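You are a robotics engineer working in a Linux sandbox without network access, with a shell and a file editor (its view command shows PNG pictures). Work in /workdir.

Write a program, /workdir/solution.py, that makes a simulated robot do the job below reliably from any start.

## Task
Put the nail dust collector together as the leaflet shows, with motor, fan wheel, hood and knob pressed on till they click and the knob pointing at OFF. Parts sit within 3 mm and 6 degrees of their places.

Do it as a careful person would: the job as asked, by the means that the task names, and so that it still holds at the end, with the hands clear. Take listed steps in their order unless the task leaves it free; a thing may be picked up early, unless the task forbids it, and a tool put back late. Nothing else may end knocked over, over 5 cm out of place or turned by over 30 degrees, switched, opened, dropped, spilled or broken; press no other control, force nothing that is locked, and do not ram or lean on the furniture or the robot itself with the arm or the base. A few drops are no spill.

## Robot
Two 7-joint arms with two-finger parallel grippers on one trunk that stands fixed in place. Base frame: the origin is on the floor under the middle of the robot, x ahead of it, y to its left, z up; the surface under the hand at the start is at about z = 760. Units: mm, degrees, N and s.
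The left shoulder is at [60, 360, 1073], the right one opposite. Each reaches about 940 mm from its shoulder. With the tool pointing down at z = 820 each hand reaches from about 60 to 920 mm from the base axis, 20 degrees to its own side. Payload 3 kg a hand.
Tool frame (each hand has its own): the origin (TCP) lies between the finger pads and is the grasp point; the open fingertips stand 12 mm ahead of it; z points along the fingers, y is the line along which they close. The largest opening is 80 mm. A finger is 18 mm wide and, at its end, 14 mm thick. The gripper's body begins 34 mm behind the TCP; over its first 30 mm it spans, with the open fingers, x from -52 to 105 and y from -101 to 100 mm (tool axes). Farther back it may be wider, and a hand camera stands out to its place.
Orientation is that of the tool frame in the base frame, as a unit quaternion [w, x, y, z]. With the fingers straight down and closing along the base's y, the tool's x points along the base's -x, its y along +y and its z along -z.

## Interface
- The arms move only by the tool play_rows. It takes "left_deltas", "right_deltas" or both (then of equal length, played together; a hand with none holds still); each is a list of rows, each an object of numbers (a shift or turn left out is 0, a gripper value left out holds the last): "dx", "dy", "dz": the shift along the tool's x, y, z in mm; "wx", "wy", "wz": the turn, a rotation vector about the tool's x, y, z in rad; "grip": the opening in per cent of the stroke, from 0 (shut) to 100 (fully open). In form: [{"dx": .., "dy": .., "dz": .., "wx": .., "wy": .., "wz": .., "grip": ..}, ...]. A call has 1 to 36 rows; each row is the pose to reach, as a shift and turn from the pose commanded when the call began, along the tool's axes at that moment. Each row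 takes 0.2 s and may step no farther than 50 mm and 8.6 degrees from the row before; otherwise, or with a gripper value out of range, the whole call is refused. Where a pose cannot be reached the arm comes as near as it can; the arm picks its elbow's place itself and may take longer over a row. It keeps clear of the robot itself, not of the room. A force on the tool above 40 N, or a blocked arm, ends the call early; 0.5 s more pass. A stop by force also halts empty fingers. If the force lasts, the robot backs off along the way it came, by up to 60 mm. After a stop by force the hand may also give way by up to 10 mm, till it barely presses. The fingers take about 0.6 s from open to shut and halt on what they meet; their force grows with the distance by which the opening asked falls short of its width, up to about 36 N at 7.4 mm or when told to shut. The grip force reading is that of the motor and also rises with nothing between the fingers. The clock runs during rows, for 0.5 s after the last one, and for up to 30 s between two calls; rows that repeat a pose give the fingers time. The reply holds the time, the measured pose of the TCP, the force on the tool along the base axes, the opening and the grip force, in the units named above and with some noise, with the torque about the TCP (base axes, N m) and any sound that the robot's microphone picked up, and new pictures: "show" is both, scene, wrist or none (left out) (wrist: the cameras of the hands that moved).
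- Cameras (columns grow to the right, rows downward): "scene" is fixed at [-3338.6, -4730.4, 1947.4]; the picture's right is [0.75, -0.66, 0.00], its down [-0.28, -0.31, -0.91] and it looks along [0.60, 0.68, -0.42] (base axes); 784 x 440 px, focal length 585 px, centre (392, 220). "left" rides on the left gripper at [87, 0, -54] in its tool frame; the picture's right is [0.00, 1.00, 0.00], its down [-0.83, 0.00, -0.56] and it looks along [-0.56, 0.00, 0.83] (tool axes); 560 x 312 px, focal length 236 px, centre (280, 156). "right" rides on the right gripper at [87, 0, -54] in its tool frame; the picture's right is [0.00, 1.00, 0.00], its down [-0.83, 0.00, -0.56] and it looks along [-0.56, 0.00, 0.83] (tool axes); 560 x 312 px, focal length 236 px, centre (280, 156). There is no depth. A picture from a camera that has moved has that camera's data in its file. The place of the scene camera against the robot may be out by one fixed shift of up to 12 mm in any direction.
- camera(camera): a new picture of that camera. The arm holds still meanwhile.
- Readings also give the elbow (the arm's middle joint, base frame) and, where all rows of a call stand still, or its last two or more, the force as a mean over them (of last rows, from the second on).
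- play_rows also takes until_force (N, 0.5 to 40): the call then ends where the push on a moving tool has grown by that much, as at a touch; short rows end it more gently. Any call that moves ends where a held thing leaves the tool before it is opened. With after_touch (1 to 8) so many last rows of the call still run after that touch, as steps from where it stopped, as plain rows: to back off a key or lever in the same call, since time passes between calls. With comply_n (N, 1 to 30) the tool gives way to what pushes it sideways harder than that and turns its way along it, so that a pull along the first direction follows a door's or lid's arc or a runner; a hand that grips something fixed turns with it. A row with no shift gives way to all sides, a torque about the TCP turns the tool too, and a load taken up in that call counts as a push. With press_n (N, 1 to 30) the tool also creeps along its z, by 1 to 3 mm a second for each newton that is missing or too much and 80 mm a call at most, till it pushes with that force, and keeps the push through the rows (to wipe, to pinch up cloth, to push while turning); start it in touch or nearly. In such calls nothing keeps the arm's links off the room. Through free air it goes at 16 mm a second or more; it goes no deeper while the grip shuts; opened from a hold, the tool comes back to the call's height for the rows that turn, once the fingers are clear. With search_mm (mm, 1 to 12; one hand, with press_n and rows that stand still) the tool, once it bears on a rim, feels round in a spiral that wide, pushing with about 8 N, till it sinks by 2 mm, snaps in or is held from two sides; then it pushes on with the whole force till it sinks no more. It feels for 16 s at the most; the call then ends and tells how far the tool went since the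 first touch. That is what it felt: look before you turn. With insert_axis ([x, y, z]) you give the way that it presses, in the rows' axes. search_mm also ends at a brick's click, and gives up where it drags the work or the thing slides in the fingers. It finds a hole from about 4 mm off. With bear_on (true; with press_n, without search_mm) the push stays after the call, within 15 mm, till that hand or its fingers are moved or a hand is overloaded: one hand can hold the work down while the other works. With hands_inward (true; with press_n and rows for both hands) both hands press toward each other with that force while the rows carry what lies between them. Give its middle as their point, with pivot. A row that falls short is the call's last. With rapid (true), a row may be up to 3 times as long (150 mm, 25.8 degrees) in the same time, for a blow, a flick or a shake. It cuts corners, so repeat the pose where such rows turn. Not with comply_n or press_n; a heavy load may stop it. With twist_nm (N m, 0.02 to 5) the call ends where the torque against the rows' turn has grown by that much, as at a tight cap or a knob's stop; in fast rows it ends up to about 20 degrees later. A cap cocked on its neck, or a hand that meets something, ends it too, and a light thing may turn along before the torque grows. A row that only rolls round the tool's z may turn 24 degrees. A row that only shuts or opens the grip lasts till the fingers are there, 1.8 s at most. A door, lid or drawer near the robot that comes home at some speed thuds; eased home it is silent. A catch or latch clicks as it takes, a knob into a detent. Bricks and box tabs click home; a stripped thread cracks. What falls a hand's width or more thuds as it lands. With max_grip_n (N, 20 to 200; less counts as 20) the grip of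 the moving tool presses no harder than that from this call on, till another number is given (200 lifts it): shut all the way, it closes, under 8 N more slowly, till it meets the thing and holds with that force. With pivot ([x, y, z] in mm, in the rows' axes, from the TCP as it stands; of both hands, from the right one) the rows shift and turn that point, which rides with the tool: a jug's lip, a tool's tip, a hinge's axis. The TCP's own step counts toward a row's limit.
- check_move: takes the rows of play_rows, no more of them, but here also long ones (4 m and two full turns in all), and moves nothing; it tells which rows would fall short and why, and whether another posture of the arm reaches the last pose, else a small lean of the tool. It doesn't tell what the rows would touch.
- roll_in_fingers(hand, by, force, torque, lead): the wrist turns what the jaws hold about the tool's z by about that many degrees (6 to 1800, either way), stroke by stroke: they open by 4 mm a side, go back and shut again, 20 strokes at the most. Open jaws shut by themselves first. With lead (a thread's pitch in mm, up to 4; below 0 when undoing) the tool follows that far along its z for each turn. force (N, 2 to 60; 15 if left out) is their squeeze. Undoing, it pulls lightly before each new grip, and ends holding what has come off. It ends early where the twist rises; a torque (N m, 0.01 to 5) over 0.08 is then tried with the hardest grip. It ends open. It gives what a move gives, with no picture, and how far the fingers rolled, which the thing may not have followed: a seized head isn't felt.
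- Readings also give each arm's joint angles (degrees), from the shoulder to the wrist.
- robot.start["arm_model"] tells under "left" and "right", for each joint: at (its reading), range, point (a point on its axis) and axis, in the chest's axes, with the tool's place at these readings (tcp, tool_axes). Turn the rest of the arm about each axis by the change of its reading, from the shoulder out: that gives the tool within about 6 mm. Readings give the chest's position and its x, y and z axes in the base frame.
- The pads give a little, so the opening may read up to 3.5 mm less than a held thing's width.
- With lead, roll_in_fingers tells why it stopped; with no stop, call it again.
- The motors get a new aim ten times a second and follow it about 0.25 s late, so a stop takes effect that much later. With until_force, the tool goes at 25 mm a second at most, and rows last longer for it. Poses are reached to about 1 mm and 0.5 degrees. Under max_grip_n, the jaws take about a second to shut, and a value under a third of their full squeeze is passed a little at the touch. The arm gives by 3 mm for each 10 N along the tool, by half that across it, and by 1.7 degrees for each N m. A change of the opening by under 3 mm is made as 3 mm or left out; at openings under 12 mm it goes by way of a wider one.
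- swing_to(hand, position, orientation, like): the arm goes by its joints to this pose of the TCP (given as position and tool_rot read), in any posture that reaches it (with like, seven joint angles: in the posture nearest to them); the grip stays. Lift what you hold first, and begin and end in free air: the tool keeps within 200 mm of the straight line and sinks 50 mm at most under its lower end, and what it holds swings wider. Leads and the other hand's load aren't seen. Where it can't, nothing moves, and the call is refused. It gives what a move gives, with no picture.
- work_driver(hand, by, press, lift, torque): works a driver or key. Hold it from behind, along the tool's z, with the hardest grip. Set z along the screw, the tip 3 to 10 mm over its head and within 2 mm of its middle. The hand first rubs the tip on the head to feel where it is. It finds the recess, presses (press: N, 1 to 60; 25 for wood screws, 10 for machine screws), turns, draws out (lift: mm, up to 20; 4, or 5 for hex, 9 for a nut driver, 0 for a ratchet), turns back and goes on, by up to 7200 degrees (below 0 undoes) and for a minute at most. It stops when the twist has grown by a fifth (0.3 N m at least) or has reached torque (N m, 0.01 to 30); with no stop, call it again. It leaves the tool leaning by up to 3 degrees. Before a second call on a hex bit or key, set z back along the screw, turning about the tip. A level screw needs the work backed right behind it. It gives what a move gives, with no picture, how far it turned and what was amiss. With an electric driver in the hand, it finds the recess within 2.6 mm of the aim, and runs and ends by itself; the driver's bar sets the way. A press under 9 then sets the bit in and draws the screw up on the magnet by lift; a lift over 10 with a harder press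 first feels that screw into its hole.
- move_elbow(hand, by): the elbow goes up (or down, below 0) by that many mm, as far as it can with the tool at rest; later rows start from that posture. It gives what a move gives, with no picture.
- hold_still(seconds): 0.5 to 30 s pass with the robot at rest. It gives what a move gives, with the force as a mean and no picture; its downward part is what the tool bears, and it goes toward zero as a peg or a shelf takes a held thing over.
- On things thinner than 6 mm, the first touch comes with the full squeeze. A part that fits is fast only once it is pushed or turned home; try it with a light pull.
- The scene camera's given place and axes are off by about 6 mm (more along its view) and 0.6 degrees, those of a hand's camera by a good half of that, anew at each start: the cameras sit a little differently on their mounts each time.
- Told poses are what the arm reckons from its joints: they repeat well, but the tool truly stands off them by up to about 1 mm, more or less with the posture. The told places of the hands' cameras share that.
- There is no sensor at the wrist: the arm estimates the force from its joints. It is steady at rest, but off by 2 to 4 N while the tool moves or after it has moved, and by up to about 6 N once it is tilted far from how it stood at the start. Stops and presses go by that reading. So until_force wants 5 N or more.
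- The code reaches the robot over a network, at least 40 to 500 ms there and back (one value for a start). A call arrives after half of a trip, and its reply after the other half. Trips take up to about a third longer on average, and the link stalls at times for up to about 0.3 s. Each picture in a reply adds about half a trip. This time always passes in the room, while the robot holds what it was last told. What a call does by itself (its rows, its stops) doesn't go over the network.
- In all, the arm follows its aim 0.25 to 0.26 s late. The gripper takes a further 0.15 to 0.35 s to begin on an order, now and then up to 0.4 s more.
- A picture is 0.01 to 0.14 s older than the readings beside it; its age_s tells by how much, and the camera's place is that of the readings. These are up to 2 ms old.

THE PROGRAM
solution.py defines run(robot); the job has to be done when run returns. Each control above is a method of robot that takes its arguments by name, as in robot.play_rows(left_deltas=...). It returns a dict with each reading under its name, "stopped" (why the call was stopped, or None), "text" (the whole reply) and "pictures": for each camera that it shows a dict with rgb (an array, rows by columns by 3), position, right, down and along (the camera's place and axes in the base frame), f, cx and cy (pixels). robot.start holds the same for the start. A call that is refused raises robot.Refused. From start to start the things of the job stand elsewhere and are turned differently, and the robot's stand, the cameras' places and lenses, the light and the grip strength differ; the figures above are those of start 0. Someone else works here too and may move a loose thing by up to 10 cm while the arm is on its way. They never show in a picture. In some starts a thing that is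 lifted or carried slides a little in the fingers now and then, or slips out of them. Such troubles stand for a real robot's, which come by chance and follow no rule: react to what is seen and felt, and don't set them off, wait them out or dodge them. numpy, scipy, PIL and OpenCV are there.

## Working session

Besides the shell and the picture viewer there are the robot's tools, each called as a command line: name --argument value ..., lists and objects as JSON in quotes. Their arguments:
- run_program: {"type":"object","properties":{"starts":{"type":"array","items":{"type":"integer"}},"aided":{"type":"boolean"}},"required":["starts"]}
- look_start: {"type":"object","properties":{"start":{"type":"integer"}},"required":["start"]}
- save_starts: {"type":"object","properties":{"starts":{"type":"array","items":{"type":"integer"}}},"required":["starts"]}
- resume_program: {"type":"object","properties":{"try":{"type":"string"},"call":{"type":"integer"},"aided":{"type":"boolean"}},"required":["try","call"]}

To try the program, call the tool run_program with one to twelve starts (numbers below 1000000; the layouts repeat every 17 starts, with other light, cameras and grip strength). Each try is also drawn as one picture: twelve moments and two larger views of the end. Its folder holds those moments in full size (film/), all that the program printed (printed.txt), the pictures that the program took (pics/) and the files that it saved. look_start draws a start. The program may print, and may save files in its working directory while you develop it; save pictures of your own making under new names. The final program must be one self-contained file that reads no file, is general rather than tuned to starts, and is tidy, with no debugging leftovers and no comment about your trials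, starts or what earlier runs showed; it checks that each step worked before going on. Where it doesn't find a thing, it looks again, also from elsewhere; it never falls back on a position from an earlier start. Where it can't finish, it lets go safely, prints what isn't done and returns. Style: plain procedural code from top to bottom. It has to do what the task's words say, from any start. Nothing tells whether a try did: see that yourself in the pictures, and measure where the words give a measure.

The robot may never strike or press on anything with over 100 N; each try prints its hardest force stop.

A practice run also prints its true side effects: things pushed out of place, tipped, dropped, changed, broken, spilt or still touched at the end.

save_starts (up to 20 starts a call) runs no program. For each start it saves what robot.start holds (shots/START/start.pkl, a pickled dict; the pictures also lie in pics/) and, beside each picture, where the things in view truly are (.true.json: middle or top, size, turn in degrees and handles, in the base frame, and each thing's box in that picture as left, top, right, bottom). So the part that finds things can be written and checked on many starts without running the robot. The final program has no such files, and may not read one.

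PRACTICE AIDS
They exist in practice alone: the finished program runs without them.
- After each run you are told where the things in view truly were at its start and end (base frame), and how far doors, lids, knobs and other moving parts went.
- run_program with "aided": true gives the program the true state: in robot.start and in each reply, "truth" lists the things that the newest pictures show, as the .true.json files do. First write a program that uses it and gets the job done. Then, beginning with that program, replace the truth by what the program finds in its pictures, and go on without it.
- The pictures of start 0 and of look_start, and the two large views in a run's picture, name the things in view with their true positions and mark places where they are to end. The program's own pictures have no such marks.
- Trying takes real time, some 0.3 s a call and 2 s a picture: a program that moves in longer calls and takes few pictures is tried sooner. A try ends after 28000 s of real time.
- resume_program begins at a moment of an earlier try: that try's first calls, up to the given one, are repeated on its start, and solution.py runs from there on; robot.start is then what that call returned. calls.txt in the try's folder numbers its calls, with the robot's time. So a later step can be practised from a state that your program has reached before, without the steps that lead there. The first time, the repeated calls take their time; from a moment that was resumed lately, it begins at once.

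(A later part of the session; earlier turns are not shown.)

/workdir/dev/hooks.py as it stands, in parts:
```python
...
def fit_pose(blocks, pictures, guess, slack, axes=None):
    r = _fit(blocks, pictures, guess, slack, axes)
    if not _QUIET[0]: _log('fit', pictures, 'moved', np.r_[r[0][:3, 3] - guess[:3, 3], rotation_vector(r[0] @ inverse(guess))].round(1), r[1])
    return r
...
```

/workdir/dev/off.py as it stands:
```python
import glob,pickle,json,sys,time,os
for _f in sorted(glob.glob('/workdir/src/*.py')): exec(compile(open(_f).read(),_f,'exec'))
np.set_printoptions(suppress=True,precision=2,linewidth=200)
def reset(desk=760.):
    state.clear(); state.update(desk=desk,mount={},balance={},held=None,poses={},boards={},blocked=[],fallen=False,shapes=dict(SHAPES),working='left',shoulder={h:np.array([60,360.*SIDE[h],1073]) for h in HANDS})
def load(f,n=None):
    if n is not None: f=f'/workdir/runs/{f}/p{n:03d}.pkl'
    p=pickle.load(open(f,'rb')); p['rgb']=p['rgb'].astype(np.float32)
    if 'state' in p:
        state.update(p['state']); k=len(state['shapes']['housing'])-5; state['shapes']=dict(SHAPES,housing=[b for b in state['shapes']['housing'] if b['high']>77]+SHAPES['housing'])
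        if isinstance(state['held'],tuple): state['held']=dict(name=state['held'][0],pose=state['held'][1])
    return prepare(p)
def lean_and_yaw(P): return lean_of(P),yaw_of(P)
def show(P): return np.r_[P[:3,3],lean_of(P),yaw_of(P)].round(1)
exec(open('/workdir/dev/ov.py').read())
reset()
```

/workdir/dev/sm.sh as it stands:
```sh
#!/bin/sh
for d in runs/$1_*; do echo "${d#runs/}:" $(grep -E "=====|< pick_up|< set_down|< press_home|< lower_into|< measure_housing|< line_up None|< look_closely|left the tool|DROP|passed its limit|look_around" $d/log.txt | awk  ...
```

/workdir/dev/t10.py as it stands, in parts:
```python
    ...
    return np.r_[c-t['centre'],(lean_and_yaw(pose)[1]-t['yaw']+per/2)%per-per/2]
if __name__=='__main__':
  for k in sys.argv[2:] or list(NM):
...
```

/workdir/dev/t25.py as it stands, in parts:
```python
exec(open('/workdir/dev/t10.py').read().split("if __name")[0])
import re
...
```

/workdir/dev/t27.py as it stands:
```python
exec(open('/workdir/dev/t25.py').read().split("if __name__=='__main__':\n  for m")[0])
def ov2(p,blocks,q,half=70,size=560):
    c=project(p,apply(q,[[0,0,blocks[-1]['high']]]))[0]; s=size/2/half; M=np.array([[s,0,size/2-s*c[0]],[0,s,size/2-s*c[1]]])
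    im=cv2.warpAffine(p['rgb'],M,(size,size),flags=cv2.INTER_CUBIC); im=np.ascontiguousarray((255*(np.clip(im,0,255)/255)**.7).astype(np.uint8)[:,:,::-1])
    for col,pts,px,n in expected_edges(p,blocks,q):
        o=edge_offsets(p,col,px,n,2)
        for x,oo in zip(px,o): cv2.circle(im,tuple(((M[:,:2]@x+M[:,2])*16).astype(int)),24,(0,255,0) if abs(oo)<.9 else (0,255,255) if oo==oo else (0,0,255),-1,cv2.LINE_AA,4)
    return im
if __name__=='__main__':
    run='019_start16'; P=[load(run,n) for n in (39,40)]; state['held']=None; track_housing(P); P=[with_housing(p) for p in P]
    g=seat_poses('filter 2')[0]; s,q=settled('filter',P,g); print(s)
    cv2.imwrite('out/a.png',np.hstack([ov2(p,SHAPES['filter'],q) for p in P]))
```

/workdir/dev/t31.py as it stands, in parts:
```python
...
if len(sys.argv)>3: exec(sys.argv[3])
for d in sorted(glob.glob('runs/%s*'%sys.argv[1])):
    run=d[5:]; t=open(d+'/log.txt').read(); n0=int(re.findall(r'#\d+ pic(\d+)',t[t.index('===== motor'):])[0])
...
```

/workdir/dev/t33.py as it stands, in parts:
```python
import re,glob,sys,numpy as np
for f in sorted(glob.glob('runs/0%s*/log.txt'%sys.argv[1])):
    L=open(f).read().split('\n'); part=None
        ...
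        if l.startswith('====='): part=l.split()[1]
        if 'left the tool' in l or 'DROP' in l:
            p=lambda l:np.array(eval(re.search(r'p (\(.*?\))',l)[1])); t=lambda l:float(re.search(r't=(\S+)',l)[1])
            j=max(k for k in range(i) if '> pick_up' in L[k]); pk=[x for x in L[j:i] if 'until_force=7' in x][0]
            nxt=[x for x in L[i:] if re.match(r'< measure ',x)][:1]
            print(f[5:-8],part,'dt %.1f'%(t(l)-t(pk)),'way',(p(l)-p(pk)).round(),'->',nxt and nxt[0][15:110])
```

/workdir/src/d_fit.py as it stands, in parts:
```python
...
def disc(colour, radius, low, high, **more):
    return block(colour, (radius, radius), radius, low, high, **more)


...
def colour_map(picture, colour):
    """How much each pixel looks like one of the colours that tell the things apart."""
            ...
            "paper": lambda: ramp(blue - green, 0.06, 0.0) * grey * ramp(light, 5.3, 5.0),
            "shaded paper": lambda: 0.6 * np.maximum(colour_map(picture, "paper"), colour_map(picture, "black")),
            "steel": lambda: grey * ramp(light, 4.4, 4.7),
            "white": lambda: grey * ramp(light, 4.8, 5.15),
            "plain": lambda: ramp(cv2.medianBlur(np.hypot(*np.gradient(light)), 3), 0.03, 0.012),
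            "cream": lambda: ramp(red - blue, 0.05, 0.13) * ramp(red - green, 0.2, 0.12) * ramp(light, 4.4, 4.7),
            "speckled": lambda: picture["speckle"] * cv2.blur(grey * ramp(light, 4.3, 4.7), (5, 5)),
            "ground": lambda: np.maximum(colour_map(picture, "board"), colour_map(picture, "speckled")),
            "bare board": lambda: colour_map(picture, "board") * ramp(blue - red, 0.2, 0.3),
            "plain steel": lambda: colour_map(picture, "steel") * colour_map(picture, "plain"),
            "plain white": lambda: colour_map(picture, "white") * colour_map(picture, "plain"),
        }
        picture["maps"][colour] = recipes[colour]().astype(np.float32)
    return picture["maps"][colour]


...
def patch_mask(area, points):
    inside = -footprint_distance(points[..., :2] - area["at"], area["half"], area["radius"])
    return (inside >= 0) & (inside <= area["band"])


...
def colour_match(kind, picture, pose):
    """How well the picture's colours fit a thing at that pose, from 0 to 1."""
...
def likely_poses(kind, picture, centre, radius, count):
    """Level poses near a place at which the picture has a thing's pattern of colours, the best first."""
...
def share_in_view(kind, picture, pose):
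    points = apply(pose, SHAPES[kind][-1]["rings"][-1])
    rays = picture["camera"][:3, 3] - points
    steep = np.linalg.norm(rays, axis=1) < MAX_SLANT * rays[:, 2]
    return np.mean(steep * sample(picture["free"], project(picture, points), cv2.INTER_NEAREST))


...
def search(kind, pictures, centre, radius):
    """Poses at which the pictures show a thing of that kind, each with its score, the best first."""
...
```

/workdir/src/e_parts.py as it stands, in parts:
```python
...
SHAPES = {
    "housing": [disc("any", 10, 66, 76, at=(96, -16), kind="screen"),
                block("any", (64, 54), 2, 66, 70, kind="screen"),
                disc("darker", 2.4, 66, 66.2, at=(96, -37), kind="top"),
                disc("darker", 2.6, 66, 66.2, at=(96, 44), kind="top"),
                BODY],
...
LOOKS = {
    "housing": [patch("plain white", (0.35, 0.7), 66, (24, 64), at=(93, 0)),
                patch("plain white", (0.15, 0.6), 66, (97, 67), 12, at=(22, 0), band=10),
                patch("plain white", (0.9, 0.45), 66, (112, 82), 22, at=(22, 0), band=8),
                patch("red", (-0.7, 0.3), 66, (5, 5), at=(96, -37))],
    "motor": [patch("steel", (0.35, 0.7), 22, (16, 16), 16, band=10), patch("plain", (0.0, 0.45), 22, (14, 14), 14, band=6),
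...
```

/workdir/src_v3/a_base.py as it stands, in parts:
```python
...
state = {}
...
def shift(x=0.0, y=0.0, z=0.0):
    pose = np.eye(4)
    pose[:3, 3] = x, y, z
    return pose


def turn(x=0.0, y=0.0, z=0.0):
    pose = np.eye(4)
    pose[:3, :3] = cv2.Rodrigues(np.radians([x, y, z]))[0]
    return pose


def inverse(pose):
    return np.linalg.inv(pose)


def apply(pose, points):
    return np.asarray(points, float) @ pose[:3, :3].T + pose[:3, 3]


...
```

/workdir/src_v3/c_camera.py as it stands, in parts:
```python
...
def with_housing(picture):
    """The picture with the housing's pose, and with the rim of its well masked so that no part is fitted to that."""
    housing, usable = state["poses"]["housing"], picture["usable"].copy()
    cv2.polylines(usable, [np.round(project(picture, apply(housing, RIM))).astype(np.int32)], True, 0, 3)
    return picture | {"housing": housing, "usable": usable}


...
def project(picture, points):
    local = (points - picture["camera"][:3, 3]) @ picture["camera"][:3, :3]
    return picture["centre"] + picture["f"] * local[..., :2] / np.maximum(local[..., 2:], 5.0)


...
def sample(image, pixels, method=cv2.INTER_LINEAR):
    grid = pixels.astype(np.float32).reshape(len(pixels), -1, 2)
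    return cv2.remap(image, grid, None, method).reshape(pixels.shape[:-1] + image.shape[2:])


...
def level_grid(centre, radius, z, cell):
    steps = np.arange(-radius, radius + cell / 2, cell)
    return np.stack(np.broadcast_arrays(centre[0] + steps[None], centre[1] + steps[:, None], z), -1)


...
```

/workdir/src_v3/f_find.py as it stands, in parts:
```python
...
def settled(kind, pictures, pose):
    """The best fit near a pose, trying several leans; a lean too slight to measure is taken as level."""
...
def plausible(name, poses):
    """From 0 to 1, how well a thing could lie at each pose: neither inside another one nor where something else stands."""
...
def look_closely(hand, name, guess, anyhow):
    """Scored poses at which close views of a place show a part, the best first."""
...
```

```bash
cd /workdir; cat > dev/t34.py <<'EOF'
exec(open('/workdir/dev/t10.py').read().split("if __name")[0])
import re
for d in sorted(glob.glob('runs/%s*'%sys.argv[1])):
    t=open(d+'/log.txt').read(); t=t[t.index('===== '+(sys.argv[2] if len(sys.argv)>2 else '')):]; H=None; print(d[5:]); n=0
    for l in t.split('\n'):
        m=re.search(r'#(\d+) pic(\d+)',l)
        if m: n=int(m[2]); c=m[1]
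        if l.startswith('====='): print(' ',l)
        if 'DROP' in l or 'left the tool' in l: print('   DROP at',apply(inverse(H),eval(re.search(r'p (\(.*?\))',l)[1])).round())
        if '< look_closely' in l or l.startswith('< measure '):
            H=pickle.load(open(d+'/p%03d.pkl'%n,'rb'))['state']['poses']['housing']; v=eval(re.search(r'(\[.*?\])',l)[1]); at=apply(inverse(H),v[:3]).round()
            if 'look_c' in l: last='   #%s pic%d %s %s lean %s'%(c,n,l.split()[2][2:6],at,v[3:5]); print(last)
            else: print('      ->',l[l.index('ERR'):])
        if l.startswith('  > pick_up'): print('     ',l[14:150].replace('.0,',',').replace('-0,','0,'))
        if l.startswith('  < pick_up False'): print('      pick failed')
        if 'passed its limit' in l: print('      LIMIT',l.strip()[:50],re.search(r'limit at (\d+)',l)[1])
EOF
python3 dev/t34.py 022 | cut -c1-150
```

```text
022_start0
  ===== motor after call 33
   #37 pic17 0.73 [  8. 207.   5.] lean [0.0, 0.0]
      -> ERR [0.3, -0.2, 0.2, -0.0] 1.0s
      tor {cost:0.68, hand:left, grip:[0, 0, 35, 0, 0, -60.0], spot:None}
   DROP at [ -1.   0. 128.]
   #59 pic22 0.34 [ 77. 209.  25.] lean [-32.8, -38.3]
   #68 pic26 0.25 [ 78. 210.  26.] lean [-42.1, -36.2]
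   #77 pic30 0.91 [0. 0. 9.] lean [0.0, 0.0]
   #86 pic34 0.94 [-1. -1.  9.] lean [0.0, -0.0]
   #95 pic38 0.29 [456. 400.  39.] lean [21.3, 58.9]
   #104 pic42 0.47 [519. 455.  15.] lean [-10.4, 29.8]
   #113 pic46 0.48 [514. 452.  19.] lean [-10.1, 29.4]
      -> ERR [388.0, 554.5, -21.9, 0.0] 32.7s
022_start11
  ===== motor after call 33
   #37 pic17 0.69 [-141.   -3.    5.] lean [-0.0, -0.0]
      -> ERR [0.7, 0.0, 0.1, -0.0] 0.9s
      tor {cost:0.68, hand:left, grip:[0, 0, 35, 0, 0, -90.0], spot:None}
   DROP at [-28.  -0. 128.]
   #60 pic22 0.56 [-7. -2. 16.] lean [30.2, -9.6]
      -> ERR [-2.0, -5.7, 9.5, 0.0] 5.7s
      tor {cost:8.65, hand:left, grip:[-3.2, 1.9, 37.2, -9, -15.6, -30.0], spot:None}
      pick failed
   #78 pic27 0.56 [-7. -1. 16.] lean [29.3, -11.1]
      -> ERR [-1.9, -6.8, 9.0, -0.0] 6.5s
      tor {cost:6.57, hand:left, grip:[-1.2, 2.2, 36.6, -10.4, -6, -60.0], spot:None}
      pick failed
   #96 pic32 0.54 [-8.  1. 16.] lean [28.8, -11.8]
      -> ERR [-2.4, -6.5, 9.1, -0.0] 6.4s
      tor {cost:4.74, hand:left, grip:[-1.2, 2.2, 36.6, -10.4, -6, -60.0], spot:None}
      pick failed
   #114 pic37 0.55 [-8.  0. 16.] lean [29.9, -12.3]
      -> ERR [-2.4, -6.0, 9.2, -0.0] 6.2s
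      tor {cost:7.38, hand:left, grip:[3.2, 1.9, 37.2, -9, 15.6, -150.0], spot:None}
      pick failed
   #132 pic42 0.55 [-8.  1. 16.] lean [29.6, -12.6]
      -> ERR [-2.2, -6.1, 8.9, -0.0] 6.5s
      tor {cost:8.32, hand:left, grip:[-1.9, -3.2, 37.2, 15.6, -9, 60.0], spot:None}
      pick failed
   #142 pic45 0.58 [-8.  2. 16.] lean [28.7, -15.4]
      -> ERR [-2.4, -5.9, 9.0, 0.0] 0.8s
      tor {cost:8.60, hand:right, grip:[-1.9, -3.2, 37.2, 15.6, -9, -120.0], spot:None}
      pick failed
   #163 pic50 0.52 [-8.  0. 16.] lean [28.2, -13.4]
      -> ERR [-3.0, -5.8, 9.2, 0.0] 6.0s
022_start15
  ===== motor after call 33
   #37 pic17 0.70 [-136.  -92.    6.] lean [0.0, -0.0]
      -> ERR [-0.5, -0.6, 0.5, -0.0] 0.9s
      tor {cost:0.68, hand:left, grip:[0, 0, 35, 0, 0, -30.0], spot:None}
   DROP at [  0.  -0. 127.]
   #59 pic22 0.38 [-205.   -8.   45.] lean [39.1, -1.4]
   #68 pic26 1.12 [-0. -1.  9.] lean [-0.0, 0.0]
   #77 pic30 0.40 [-519.  270.   16.] lean [-30.7, -65.0]
   #86 pic34 0.38 [-519.  270.   16.] lean [-31.3, -66.0]
   #95 pic38 0.46 [-596.  118.   39.] lean [-23.7, -15.5]
   #104 pic42 0.46 [-560.  270.   23.] lean [-22.6, 27.1]
   #113 pic46 0.42 [-558.  267.   23.] lean [-24.7, 32.2]
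      -> ERR [237.2, 560.3, -16.3, 0.0] 34.9s
022_start16
  ===== motor after call 33
   #37 pic17 0.69 [ 35. 183.   5.] lean [0.0, 0.0]
      -> ERR [0.0, 0.4, -1.1, 0.0] 1.1s
      tor {cost:0.68, hand:left, grip:[0, 0, 35, 0, 0, -60.0], spot:None}
   DROP at [ 15.  78. 126.]
   #59 pic22 0.36 [17.  3. 29.] lean [-17.2, 16.9]
   #68 pic26 0.66 [ 22. 103.   1.] lean [-0.0, -0.0]
   #77 pic30 0.63 [ 21. 103.  -1.] lean [-0.0, -0.0]
   #88 pic34 0.26 [ 5. -7. 20.] lean [21.5, 17.9]
   #99 pic38 0.74 [ 21. 104.  -1.] lean [0.0, -0.0]
   #118 pic46 0.36 [  8. -19.  25.] lean [38.9, 27.0]
   #128 pic50 0.29 [ 12. -12.  23.] lean [23.7, 2.8]
   #137 pic54 0.58 [  70. -151.  123.] lean [21.2, -66.3]
   #146 pic58 0.20 [ 268. -250.    8.] lean [0.6, -9.5]
   #155 pic62 0.50 [ 169. -221.   17.] lean [7.1, -41.9]
022_start2
  ===== motor after call 33
   #37 pic17 0.75 [  85. -140.    3.] lean [10.8, -2.2]
      -> ERR [-0.7, 0.2, 0.6, 0.0] 0.9s
      tor {cost:1.60, hand:left, grip:[0, 1.3, 35.9, -6, 0, -90.0], spot:None}
   DROP at [ 57. -90. 129.]
   #59 pic22 0.71 [  75. -149.    3.] lean [13.2, -3.3]
   #70 pic26 0.72 [  76. -150.    3.] lean [14.6, -3.4]
      -> ERR [0.1, 0.5, -0.6, 0.0] 12.8s
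      tor {cost:2.12, hand:left, grip:[0.6, 1.1, 35.9, -5.2, 3, -120.0], spot:None}
   DROP at [ 41. -78. 130.]
   #94 pic31 0.65 [  59. -129.   -1.] lean [0.0, 0.0]
   #105 pic35 0.62 [  59. -130.   -1.] lean [0.0, -0.0]
      -> ERR [-0.4, 1.0, -1.5, -0.0] 9.6s
      tor {cost:0.68, hand:right, grip:[0, 0, 35, 0, 0, 90.0], spot:None}
   DROP at [ 35. -78. 127.]
   #127 pic40 0.59 [  50. -114.    0.] lean [2.2, -4.7]
      -> ERR [0.2, 1.2, -0.3, 0.0] 5.9s
      tor {cost:1.53, hand:right, grip:[0.6, 1.1, 35.9, -5.2, 3, 60.0], spot:None}
022_start6
  ===== motor after call 33
   #37 pic17 0.73 [-153.  -52.    5.] lean [0.0, -0.0]
      -> ERR [-0.0, 0.2, 0.2, 0.0] 0.8s
      tor {cost:0.68, hand:left, grip:[0, 0, 35, 0, 0, -60.0], spot:None}
   DROP at [  0.  -1. 126.]
   #59 pic22 0.36 [-50. -83.   5.] lean [-0.0, -0.0]
   #68 pic26 0.79 [-16.   1.  15.] lean [0.0, -0.0]
   #77 pic30 0.28 [-406.  242.   50.] lean [-28.0, 26.5]
   #86 pic34 0.40 [-463.  299.   20.] lean [-32.8, 47.3]
   #95 pic38 0.43 [-462.  301.   19.] lean [-36.0, 41.9]
      -> ERR [335.5, 438.0, -2.7, -0.0] 27.3s
022_start7
  ===== motor after call 33
   #37 pic17 0.69 [  82. -118.    6.] lean [-0.0, -0.0]
      -> ERR [0.6, 0.2, 0.1, 0.0] 1.0s
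      tor {cost:0.68, hand:left, grip:[0, 0, 35, 0, 0, -90.0], spot:None}
   DROP at [  1.  -0. 127.]
   #59 pic22 0.39 [-96. -38.   7.] lean [-5.0, 5.2]
   #68 pic26 0.96 [-0.  0.  9.] lean [0.0, -0.0]
   #79 pic30 0.21 [-188.  280.    9.] lean [0.0, -0.0]
   #89 pic34 0.39 [-192. -473.   41.] lean [-35.1, 13.3]
   #98 pic38 0.44 [ -77. -605.   41.] lean [-23.9, -17.2]
   #107 pic42 0.44 [ -78. -602.   42.] lean [-28.7, -17.4]
      -> ERR [173.3, 588.5, 31.0, -0.0] 29.1s
022_start9
  ===== motor after call 33
   #37 pic17 0.65 [-131. -103.    6.] lean [-0.0, -0.0]
      -> ERR [-0.0, -0.2, -0.1, 0.0] 0.9s
      tor {cost:0.68, hand:left, grip:[0, 0, 35, 0, 0, -60.0], spot:None}
   DROP at [  0.   0. 127.]
   #59 pic22 0.51 [-24. -15.  25.] lean [62.5, 62.4]
      -> ERR [0.5, 0.3, -0.7, 0.0] 5.6s
      tor {cost:62.44, hand:right, grip:[-14.4, -8, 11.1, 43.4, -78.8, -61.1], spot:[587.1, 194, 783.7, 45, -77.9, -172.9]}
      pick failed
   #70 pic24 0.56 [-24. -17.  23.] lean [64.6, 61.9]
      -> ERR [-0.5, 0.5, -2.9, 0.0] 1.0s
      tor {cost:65.35, hand:left, grip:[-15.2, -6.4, 11.1, -35.1, 82.9, -67.1], spot:[587.1, 194, 783.7, 45, -77.9, -172.9]}
      pick failed
   #81 pic27 0.62 [-22. -19.  24.] lean [-65.6, -60.2]
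      -> ERR [-1.4, -0.7, -1.9, -0.0] 1.0s
      tor {cost:82.31, hand:right, grip:[-15.2, -6.4, 11.1, 34.8, -83, -67.3], spot:[588.3, 199.6, 783.7, -23.3, -86.9, 142.3]}
      LIMIT #84 t=235.8 play_ r n=27 p (634.30, 78.70, 840.50) 72
      pick failed
   #90 pic29 0.55 [-24. -17.  24.] lean [63.8, 62.9]
      -> ERR [-0.7, 0.6, -2.2, 0.0] 0.9s
      tor {cost:67.54, hand:left, grip:[-13.6, -9.3, 11.1, -50.9, 74.2, -55.5], spot:[588.6, 216.5, 783.7, 0, -90, 157.5]}
      LIMIT #93 t=263.3 play_ l n=25 p (638.00, 82.70, 840.90) 68
      pick failed
   #99 pic31 0.73 [-22. -17.  24.] lean [-63.8, -59.8]
      -> ERR [-1.4, -0.3, -1.6, 0.0] 0.8s
      tor {cost:91.02, hand:left, grip:[-13.7, -9.3, 11.1, -50.5, 74.5, -55.9], spot:[588.6, 216.5, 783.7, 0, 90, -157.9]}
      LIMIT #101 t=284.1 play_ l n=26 p (638.50, 80.00, 839.20 61
      pick failed
   #107 pic33 0.69 [-23. -18.  23.] lean [-64.6, -59.6]
      -> ERR [-1.4, -0.5, -2.1, 0.0] 0.8s
      tor {cost:90.91, hand:left, grip:[-13.7, -9.2, 11.1, -50.4, 74.6, 124.0], spot:[583.7, 306.6, 783.7, -63.6, 63.6, 23.0]}
      LIMIT #109 t=303.7 play_ l n=11 p (639.20, 79.90, 838.40 71
      pick failed
   #115 pic35 0.70 [-23. -18.  24.] lean [-64.0, -62.2]
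      -> ERR [-0.5, -0.7, -2.1, -0.0] 1.0s
      tor {cost:81.08, hand:left, grip:[-15.3, -6.2, 11.1, -34, 83.3, -67.8], spot:[587.1, 194, 783.7, -45, 77.9, -127.8]}
      LIMIT #117 t=324.1 play_ l n=12 p (634.60, 77.60, 842.10 58
      pick failed
   #123 pic37 0.69 [-23. -17.  23.] lean [-64.1, -60.8]
      -> ERR [-0.5, -0.5, -2.2, 0.0] 0.8s
      tor {cost:92.51, hand:left, grip:[-13.6, -9.4, 11.1, -51.1, 74.1, -55.4], spot:[588.6, 216.5, 783.7, 0, -90, 157.4]}
      pick failed
   #132 pic39 0.72 [-22. -17.  24.] lean [-64.7, -62.3]
      -> ERR [-0.3, -0.7, -1.5, 0.0] 0.9s
      tor {cost:81.76, hand:right, grip:[-15.2, -6.4, 11.1, -34.9, 82.9, 112.8], spot:[588.3, 199.6, 783.7, -23.3, -86.9, 142.2]}
      LIMIT #135 t=375.4 play_ r n=27 p (633.90, 79.60, 840.90 66
      pick failed
   #141 pic41 0.57 [-24. -17.  23.] lean [-64.7, -62.5]
      -> ERR [0.0, 0.6, -2.3, 0.0] 0.8s
      tor {cost:71.86, hand:left, grip:[-15.3, -6.3, 11.1, -34.4, 83.2, -67.6], spot:[587.1, 194, 783.7, 45, -77.9, -172.4]}
      LIMIT #144 t=402.6 play_ l n=25 p (635.90, 80.00, 842.10 77
      pick failed
   #152 pic43 0.68 [-22. -17.  24.] lean [-64.4, -60.7]
      -> ERR [-0.7, -0.7, -1.9, -0.0] 0.9s
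      tor {cost:88.29, hand:left, grip:[-13.5, -9.4, 11.1, -51.4, 73.9, 124.8], spot:[583.7, 306.6, 783.7, -63.6, 63.6, 22.2]}
      LIMIT #154 t=424.4 play_ l n=11 p (637.60, 81.50, 839.70 68
      pick failed
   #160 pic45 0.65 [-22. -17.  23.] lean [-64.7, -60.8]
      -> ERR [-0.5, -0.9, -2.4, 0.0] 0.9s
      tor {cost:92.05, hand:left, grip:[-13.4, -9.6, 11.1, -52.3, 73.3, -54.5], spot:[588.6, 216.5, 783.7, 0, -90, 156.5]}
      LIMIT #162 t=444.3 play_ l n=12 p (639.40, 79.80, 838.80 71
      pick failed
   #168 pic47 0.74 [-23. -18.  24.] lean [62.2, 63.2]
      -> ERR [-0.8, -0.8, -2.4, -0.0] 0.9s
      tor {cost:87.17, hand:right, grip:[-15.1, -6.5, 11.1, -35.7, 82.6, 113.4], spot:[588.3, 199.6, 783.7, -23.3, -86.9, 141.6]}
      LIMIT #171 t=472.5 play_ r n=27 p (634.00, 80.10, 841.90 92
      pick failed
```

```bash
cd /workdir; cat > dev/t35.py <<'EOF'
exec(open('/workdir/dev/t27.py').read().split("if __name__=='__main__':\n    run")[0])
rows=[]
for a in sys.argv[2:]:
    run,ns=a.split(':'); P=[load(run,int(n)) for n in ns.split(',')]; T=[t for t in P[-1]['truth'] if t['name'].startswith(NM[sys.argv[1]][0])][0]; print(run,{k:T[k] for k in T if k in('centre','size','yaw')},apply(inverse(state['poses']['housing']),T['centre']))
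    rows.append(np.hstack([ov2(p,[disc('any',1,0,0,kind='screen')],shift(*T['centre']),55,340) for p in P]))
cv2.imwrite('out/a.png',np.vstack(rows))
EOF
python3 dev/t35.py motor 022_start11:19,20,21,22 022_start6:19,20,21,22 022_start9:19,20,21,22 022_start16:19,20,21,22
```

```text
022_start11 {'centre': [617.0, 53.0, 788.0], 'size': [36.0, 36.0, 34.0], 'yaw': 119.0} [-4.06 -2.44 21.3 ]
022_start6 {'centre': [671.0, 52.0, 795.0], 'size': [36.0, 36.0, 34.0], 'yaw': 14.0} [-15.86   1.07  31.11]
022_start9 {'centre': [634.0, 84.0, 786.0], 'size': [36.0, 36.0, 34.0], 'yaw': -135.0} [-34.19 -29.03  25.52]
022_start16 {'centre': [745.0, 152.0, 780.0], 'size': [36.0, 36.0, 34.0], 'yaw': -103.0} [ 21.4  102.47  18.  ]
```

View /workdir/out/a.png

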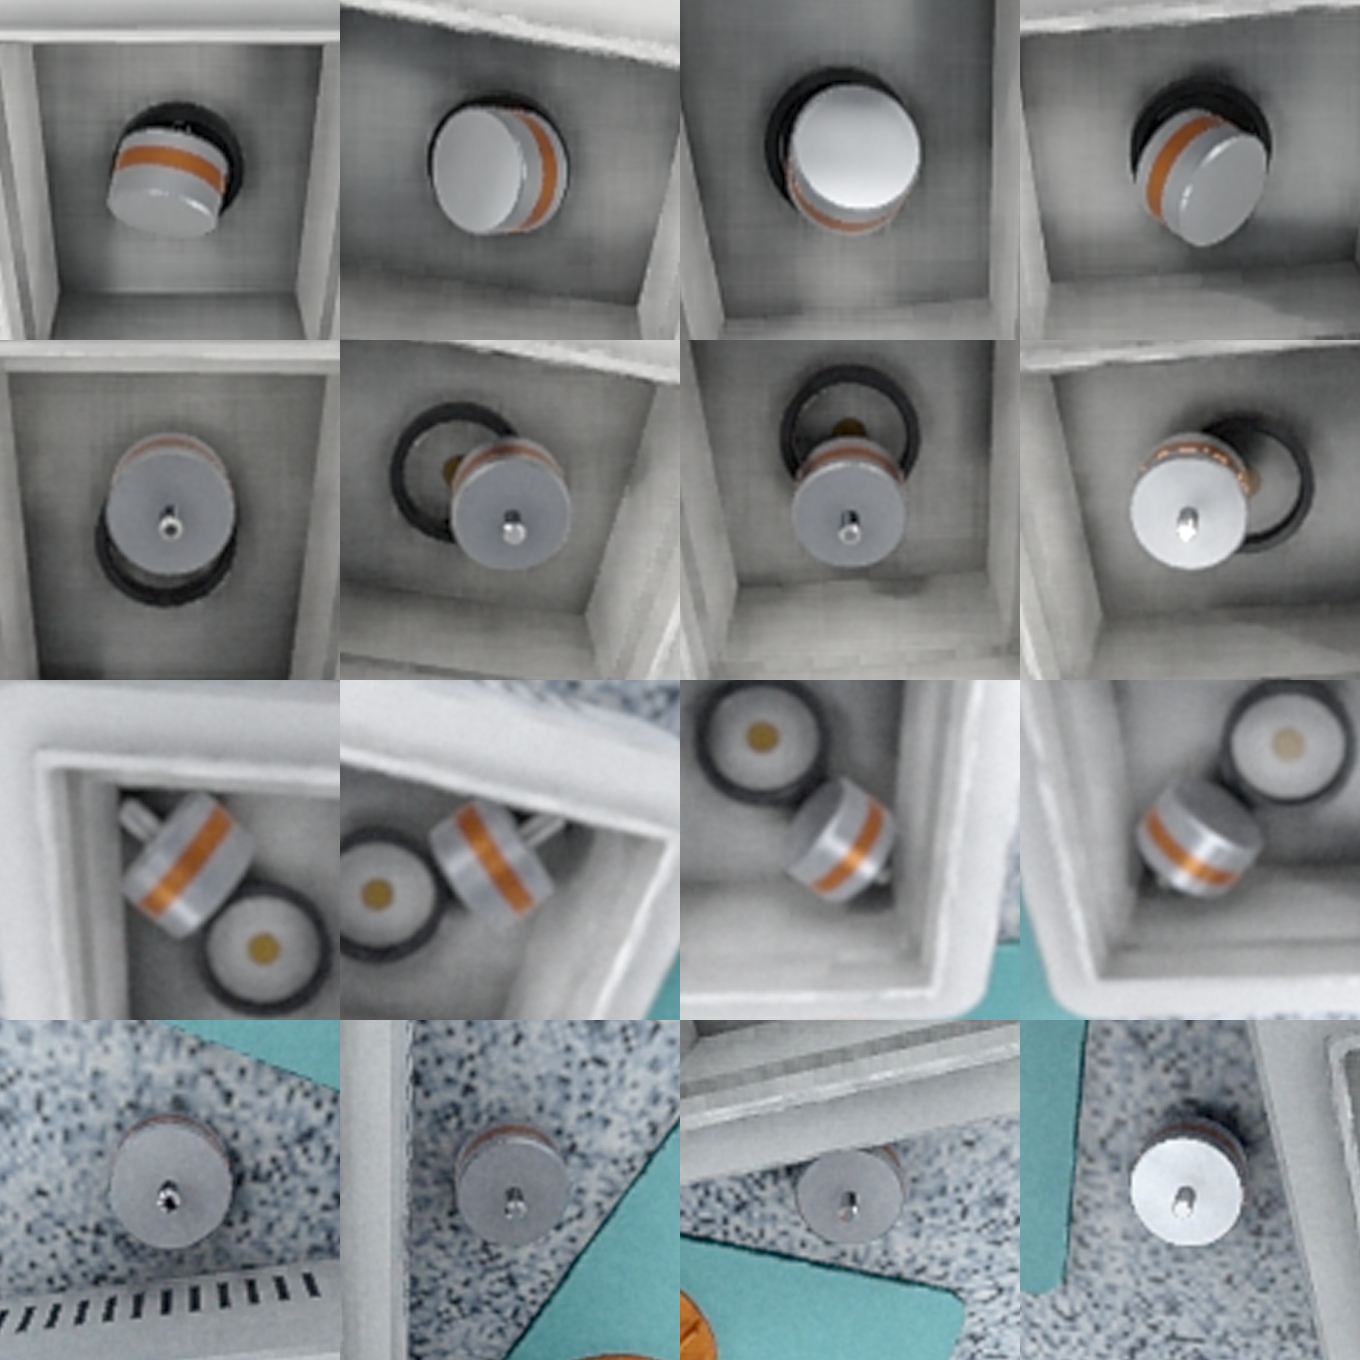

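```bash
cd /workdir; cat > dev/t36.py <<'EOF'
exec(open('/workdir/dev/t27.py').read().split("if __name__=='__main__':\n    run")[0])
run='022_start16'; P=[load(run,n) for n in (19,20,21,22)]; state['map']=pickle.load(open('runs/'+run+'/map.pk','rb')); P=[with_housing(p) for p in P]
q=shift(745,152,763); s,q=settled('motor',P,q); print(s,show(q),plausible('motor',q[None]),fit_pose(SHAPES['motor'],P,q,(1,1,1,1,1,1))[1])
for p in P:
    sh=[]
    for area in LOOKS['motor']:
        points = level_grid(area["at"], max(area["half"]), area["z"], 1.5); pixels = project(p, apply(q, points[patch_mask(area, points)])); seen = sample(p["free"], pixels, cv2.INTER_NEAREST) > 0
        sh.append(sample(colour_map(p, area["colour"]), pixels)[seen].sum() / max(seen.sum(), 1))
    print(np.array(sh),[show(g)[:2] for g in likely_poses('motor',p,P[0]['tool'][:3,3],240,4)])
print([(round(s,2),show(q)) for s,q in search('motor',P[:2],P[0]['tool'][:3,3],240)])
ims=[]
for run in ('022_start11','022_start16','022_start0'):
    M=pickle.load(open('runs/'+run+'/map.pk','rb')); ims.append(np.dstack([M['ground']*160,M['bare board']*200,M['near']*120]).astype(np.uint8)[:,40:560])
cv2.imwrite('out/a.png',np.hstack(ims))
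EOF
python3 dev/t36.py
```

```text
0.6361678968387021 [746.6 153.1 762.1   0.3  -5.   -0.1] [1.] [0.73 0.7  0.44 0.61]
[1.   0.8  0.   0.   0.82] [array([745.9, 155.1]), array([673.9, -56.9]), array([665.9, -20.9]), array([645.9, 123.1])]
[0.99 0.82 0.   0.   0.78] [array([741.9, 151.1]), array([845.9, -32.9]), array([701.9, 107.1]), array([921.9,  -0.9])]
[1.   0.86 0.   0.14 0.69] [array([745.9, 151.1]), array([705.9, 127.1]), array([785.9, 147.1]), array([661.9,  91.1])]
[1.   0.98 0.   0.01 0.82] [array([749.9, 151.1]), array([673.9, -48.9]), array([681.9, 103.1]), array([713.9, 115.1])]
[(np.float64(0.73), array([664.9, -24.7, 768.9,   0.5,   1.2,  -0. ])), (np.float64(0.66), array([744.4, 154. , 762.3,   2.8,   0.7,  -0. ])), (np.float64(0.49), array([671.5, -60.4, 768.8,  -0.5,  -0.7,  -0.1])), (np.float64(0.39), array([699. , 104.8, 767.1,  -0. ,   0.2,   0.3])), (np.float64(0.32), array([849. , -34.2, 768.7,   0.5,  -0.7,  -0.1])), (np.float64(0.01), array([918.8,  -0.7, 767.3,   0.4,  -0.4,  -0.1]))]
```

View /workdir/out/a.png

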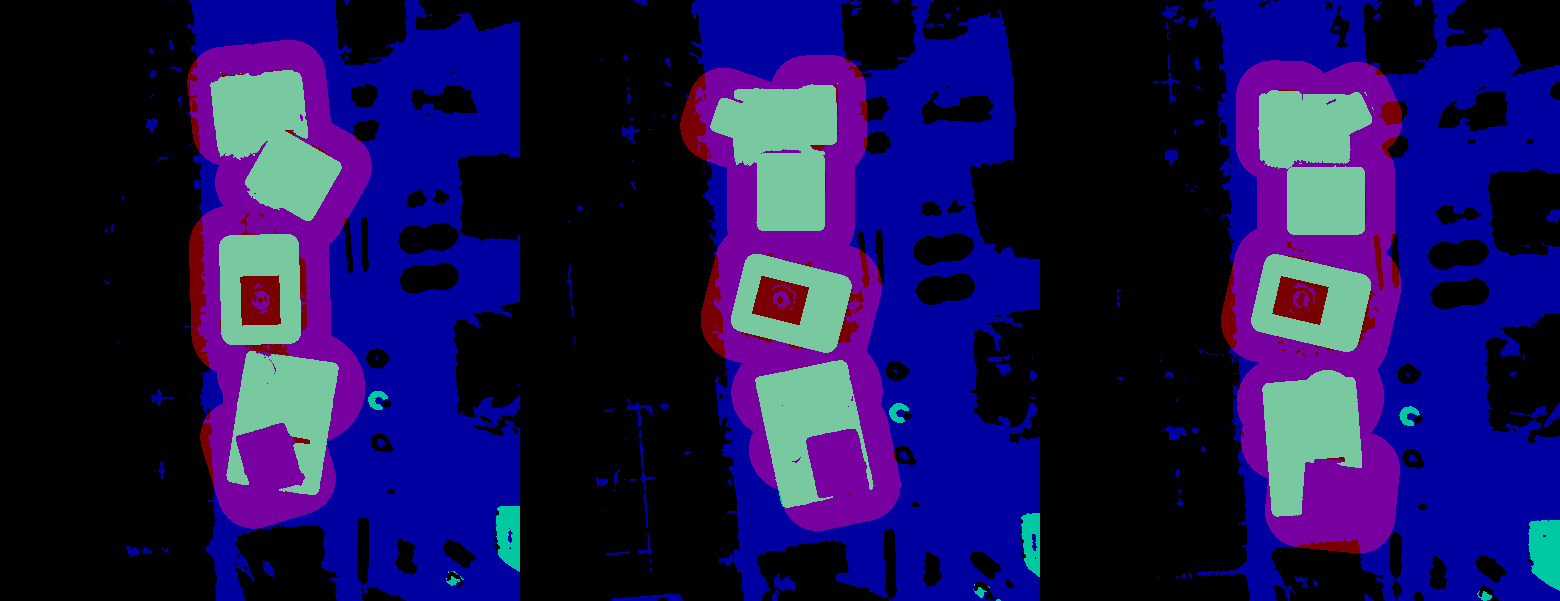

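```bash
cd /workdir; cat > dev/t36.py <<'EOF'
exec(open('/workdir/dev/t27.py').read().split("if __name__=='__main__':\n    run")[0])
rows=[]
for run,ns,g in (('022_start16',(19,20,21,22),None),('022_start0',(43,44,45,46),1),('022_start7',(39,40,41,42),1),('022_start16',(51,52,53,54),1)):
    P=[load(run,n) for n in ns]; state['map']=pickle.load(open('runs/'+run+'/map.pk','rb')); P=[with_housing(p) for p in P]
    if g is None: s,q=search('motor',P[:2],P[0]['tool'][:3,3],240)[0]
    else:
        t=open('runs/'+run+'/log.txt').read(); v=eval(re.search(r'< look_closely.*?(\[.*?\])',t[t.index(' pic%d '%ns[-1]):])[1]); q=shift(*v[:3])@turn(*v[3:5])
    print(run,show(q),plausible('motor',q[None]),fit_pose(SHAPES['motor'],P,q,(1,1,1,1,1,1))[1],np.array([colour_match('motor',p,q) for p in P]),np.array([share_in_view('motor',p,q) for p in P]))
    rows.append(np.hstack([ov2(p,SHAPES['motor'],q,55,300) for p in P]))
cv2.imwrite('out/a.png',np.vstack(rows))
EOF
python3 dev/t36.py
```

```text
022_start16 [664.9 -24.7 768.9   0.5   1.2  -0. ] [1.] [0.8 0.  0.  0. ] [0.92 0.03 0.03 0.62] [1. 0. 0. 1.]
022_start0 [1074.3  522.3  779.6  -10.1   29.4    0. ] [1.] [0.1  0.18 0.   0.  ] [1.  0.5 1.  1. ] [0.44 0.   0.   0.  ]
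022_start7 [863.2 701.5 806.9 -28.7 -17.4   0. ] [1.] [0.   0.47 0.46 0.  ] [1. 1. 1. 1.] [0.   0.71 1.   0.  ]
022_start16 [854.4 -82.  884.9  21.2 -66.3   0. ] [1.] [0.   0.   0.61 0.  ] [1. 1. 1. 1.] [0.   0.   0.31 0.  ]
```

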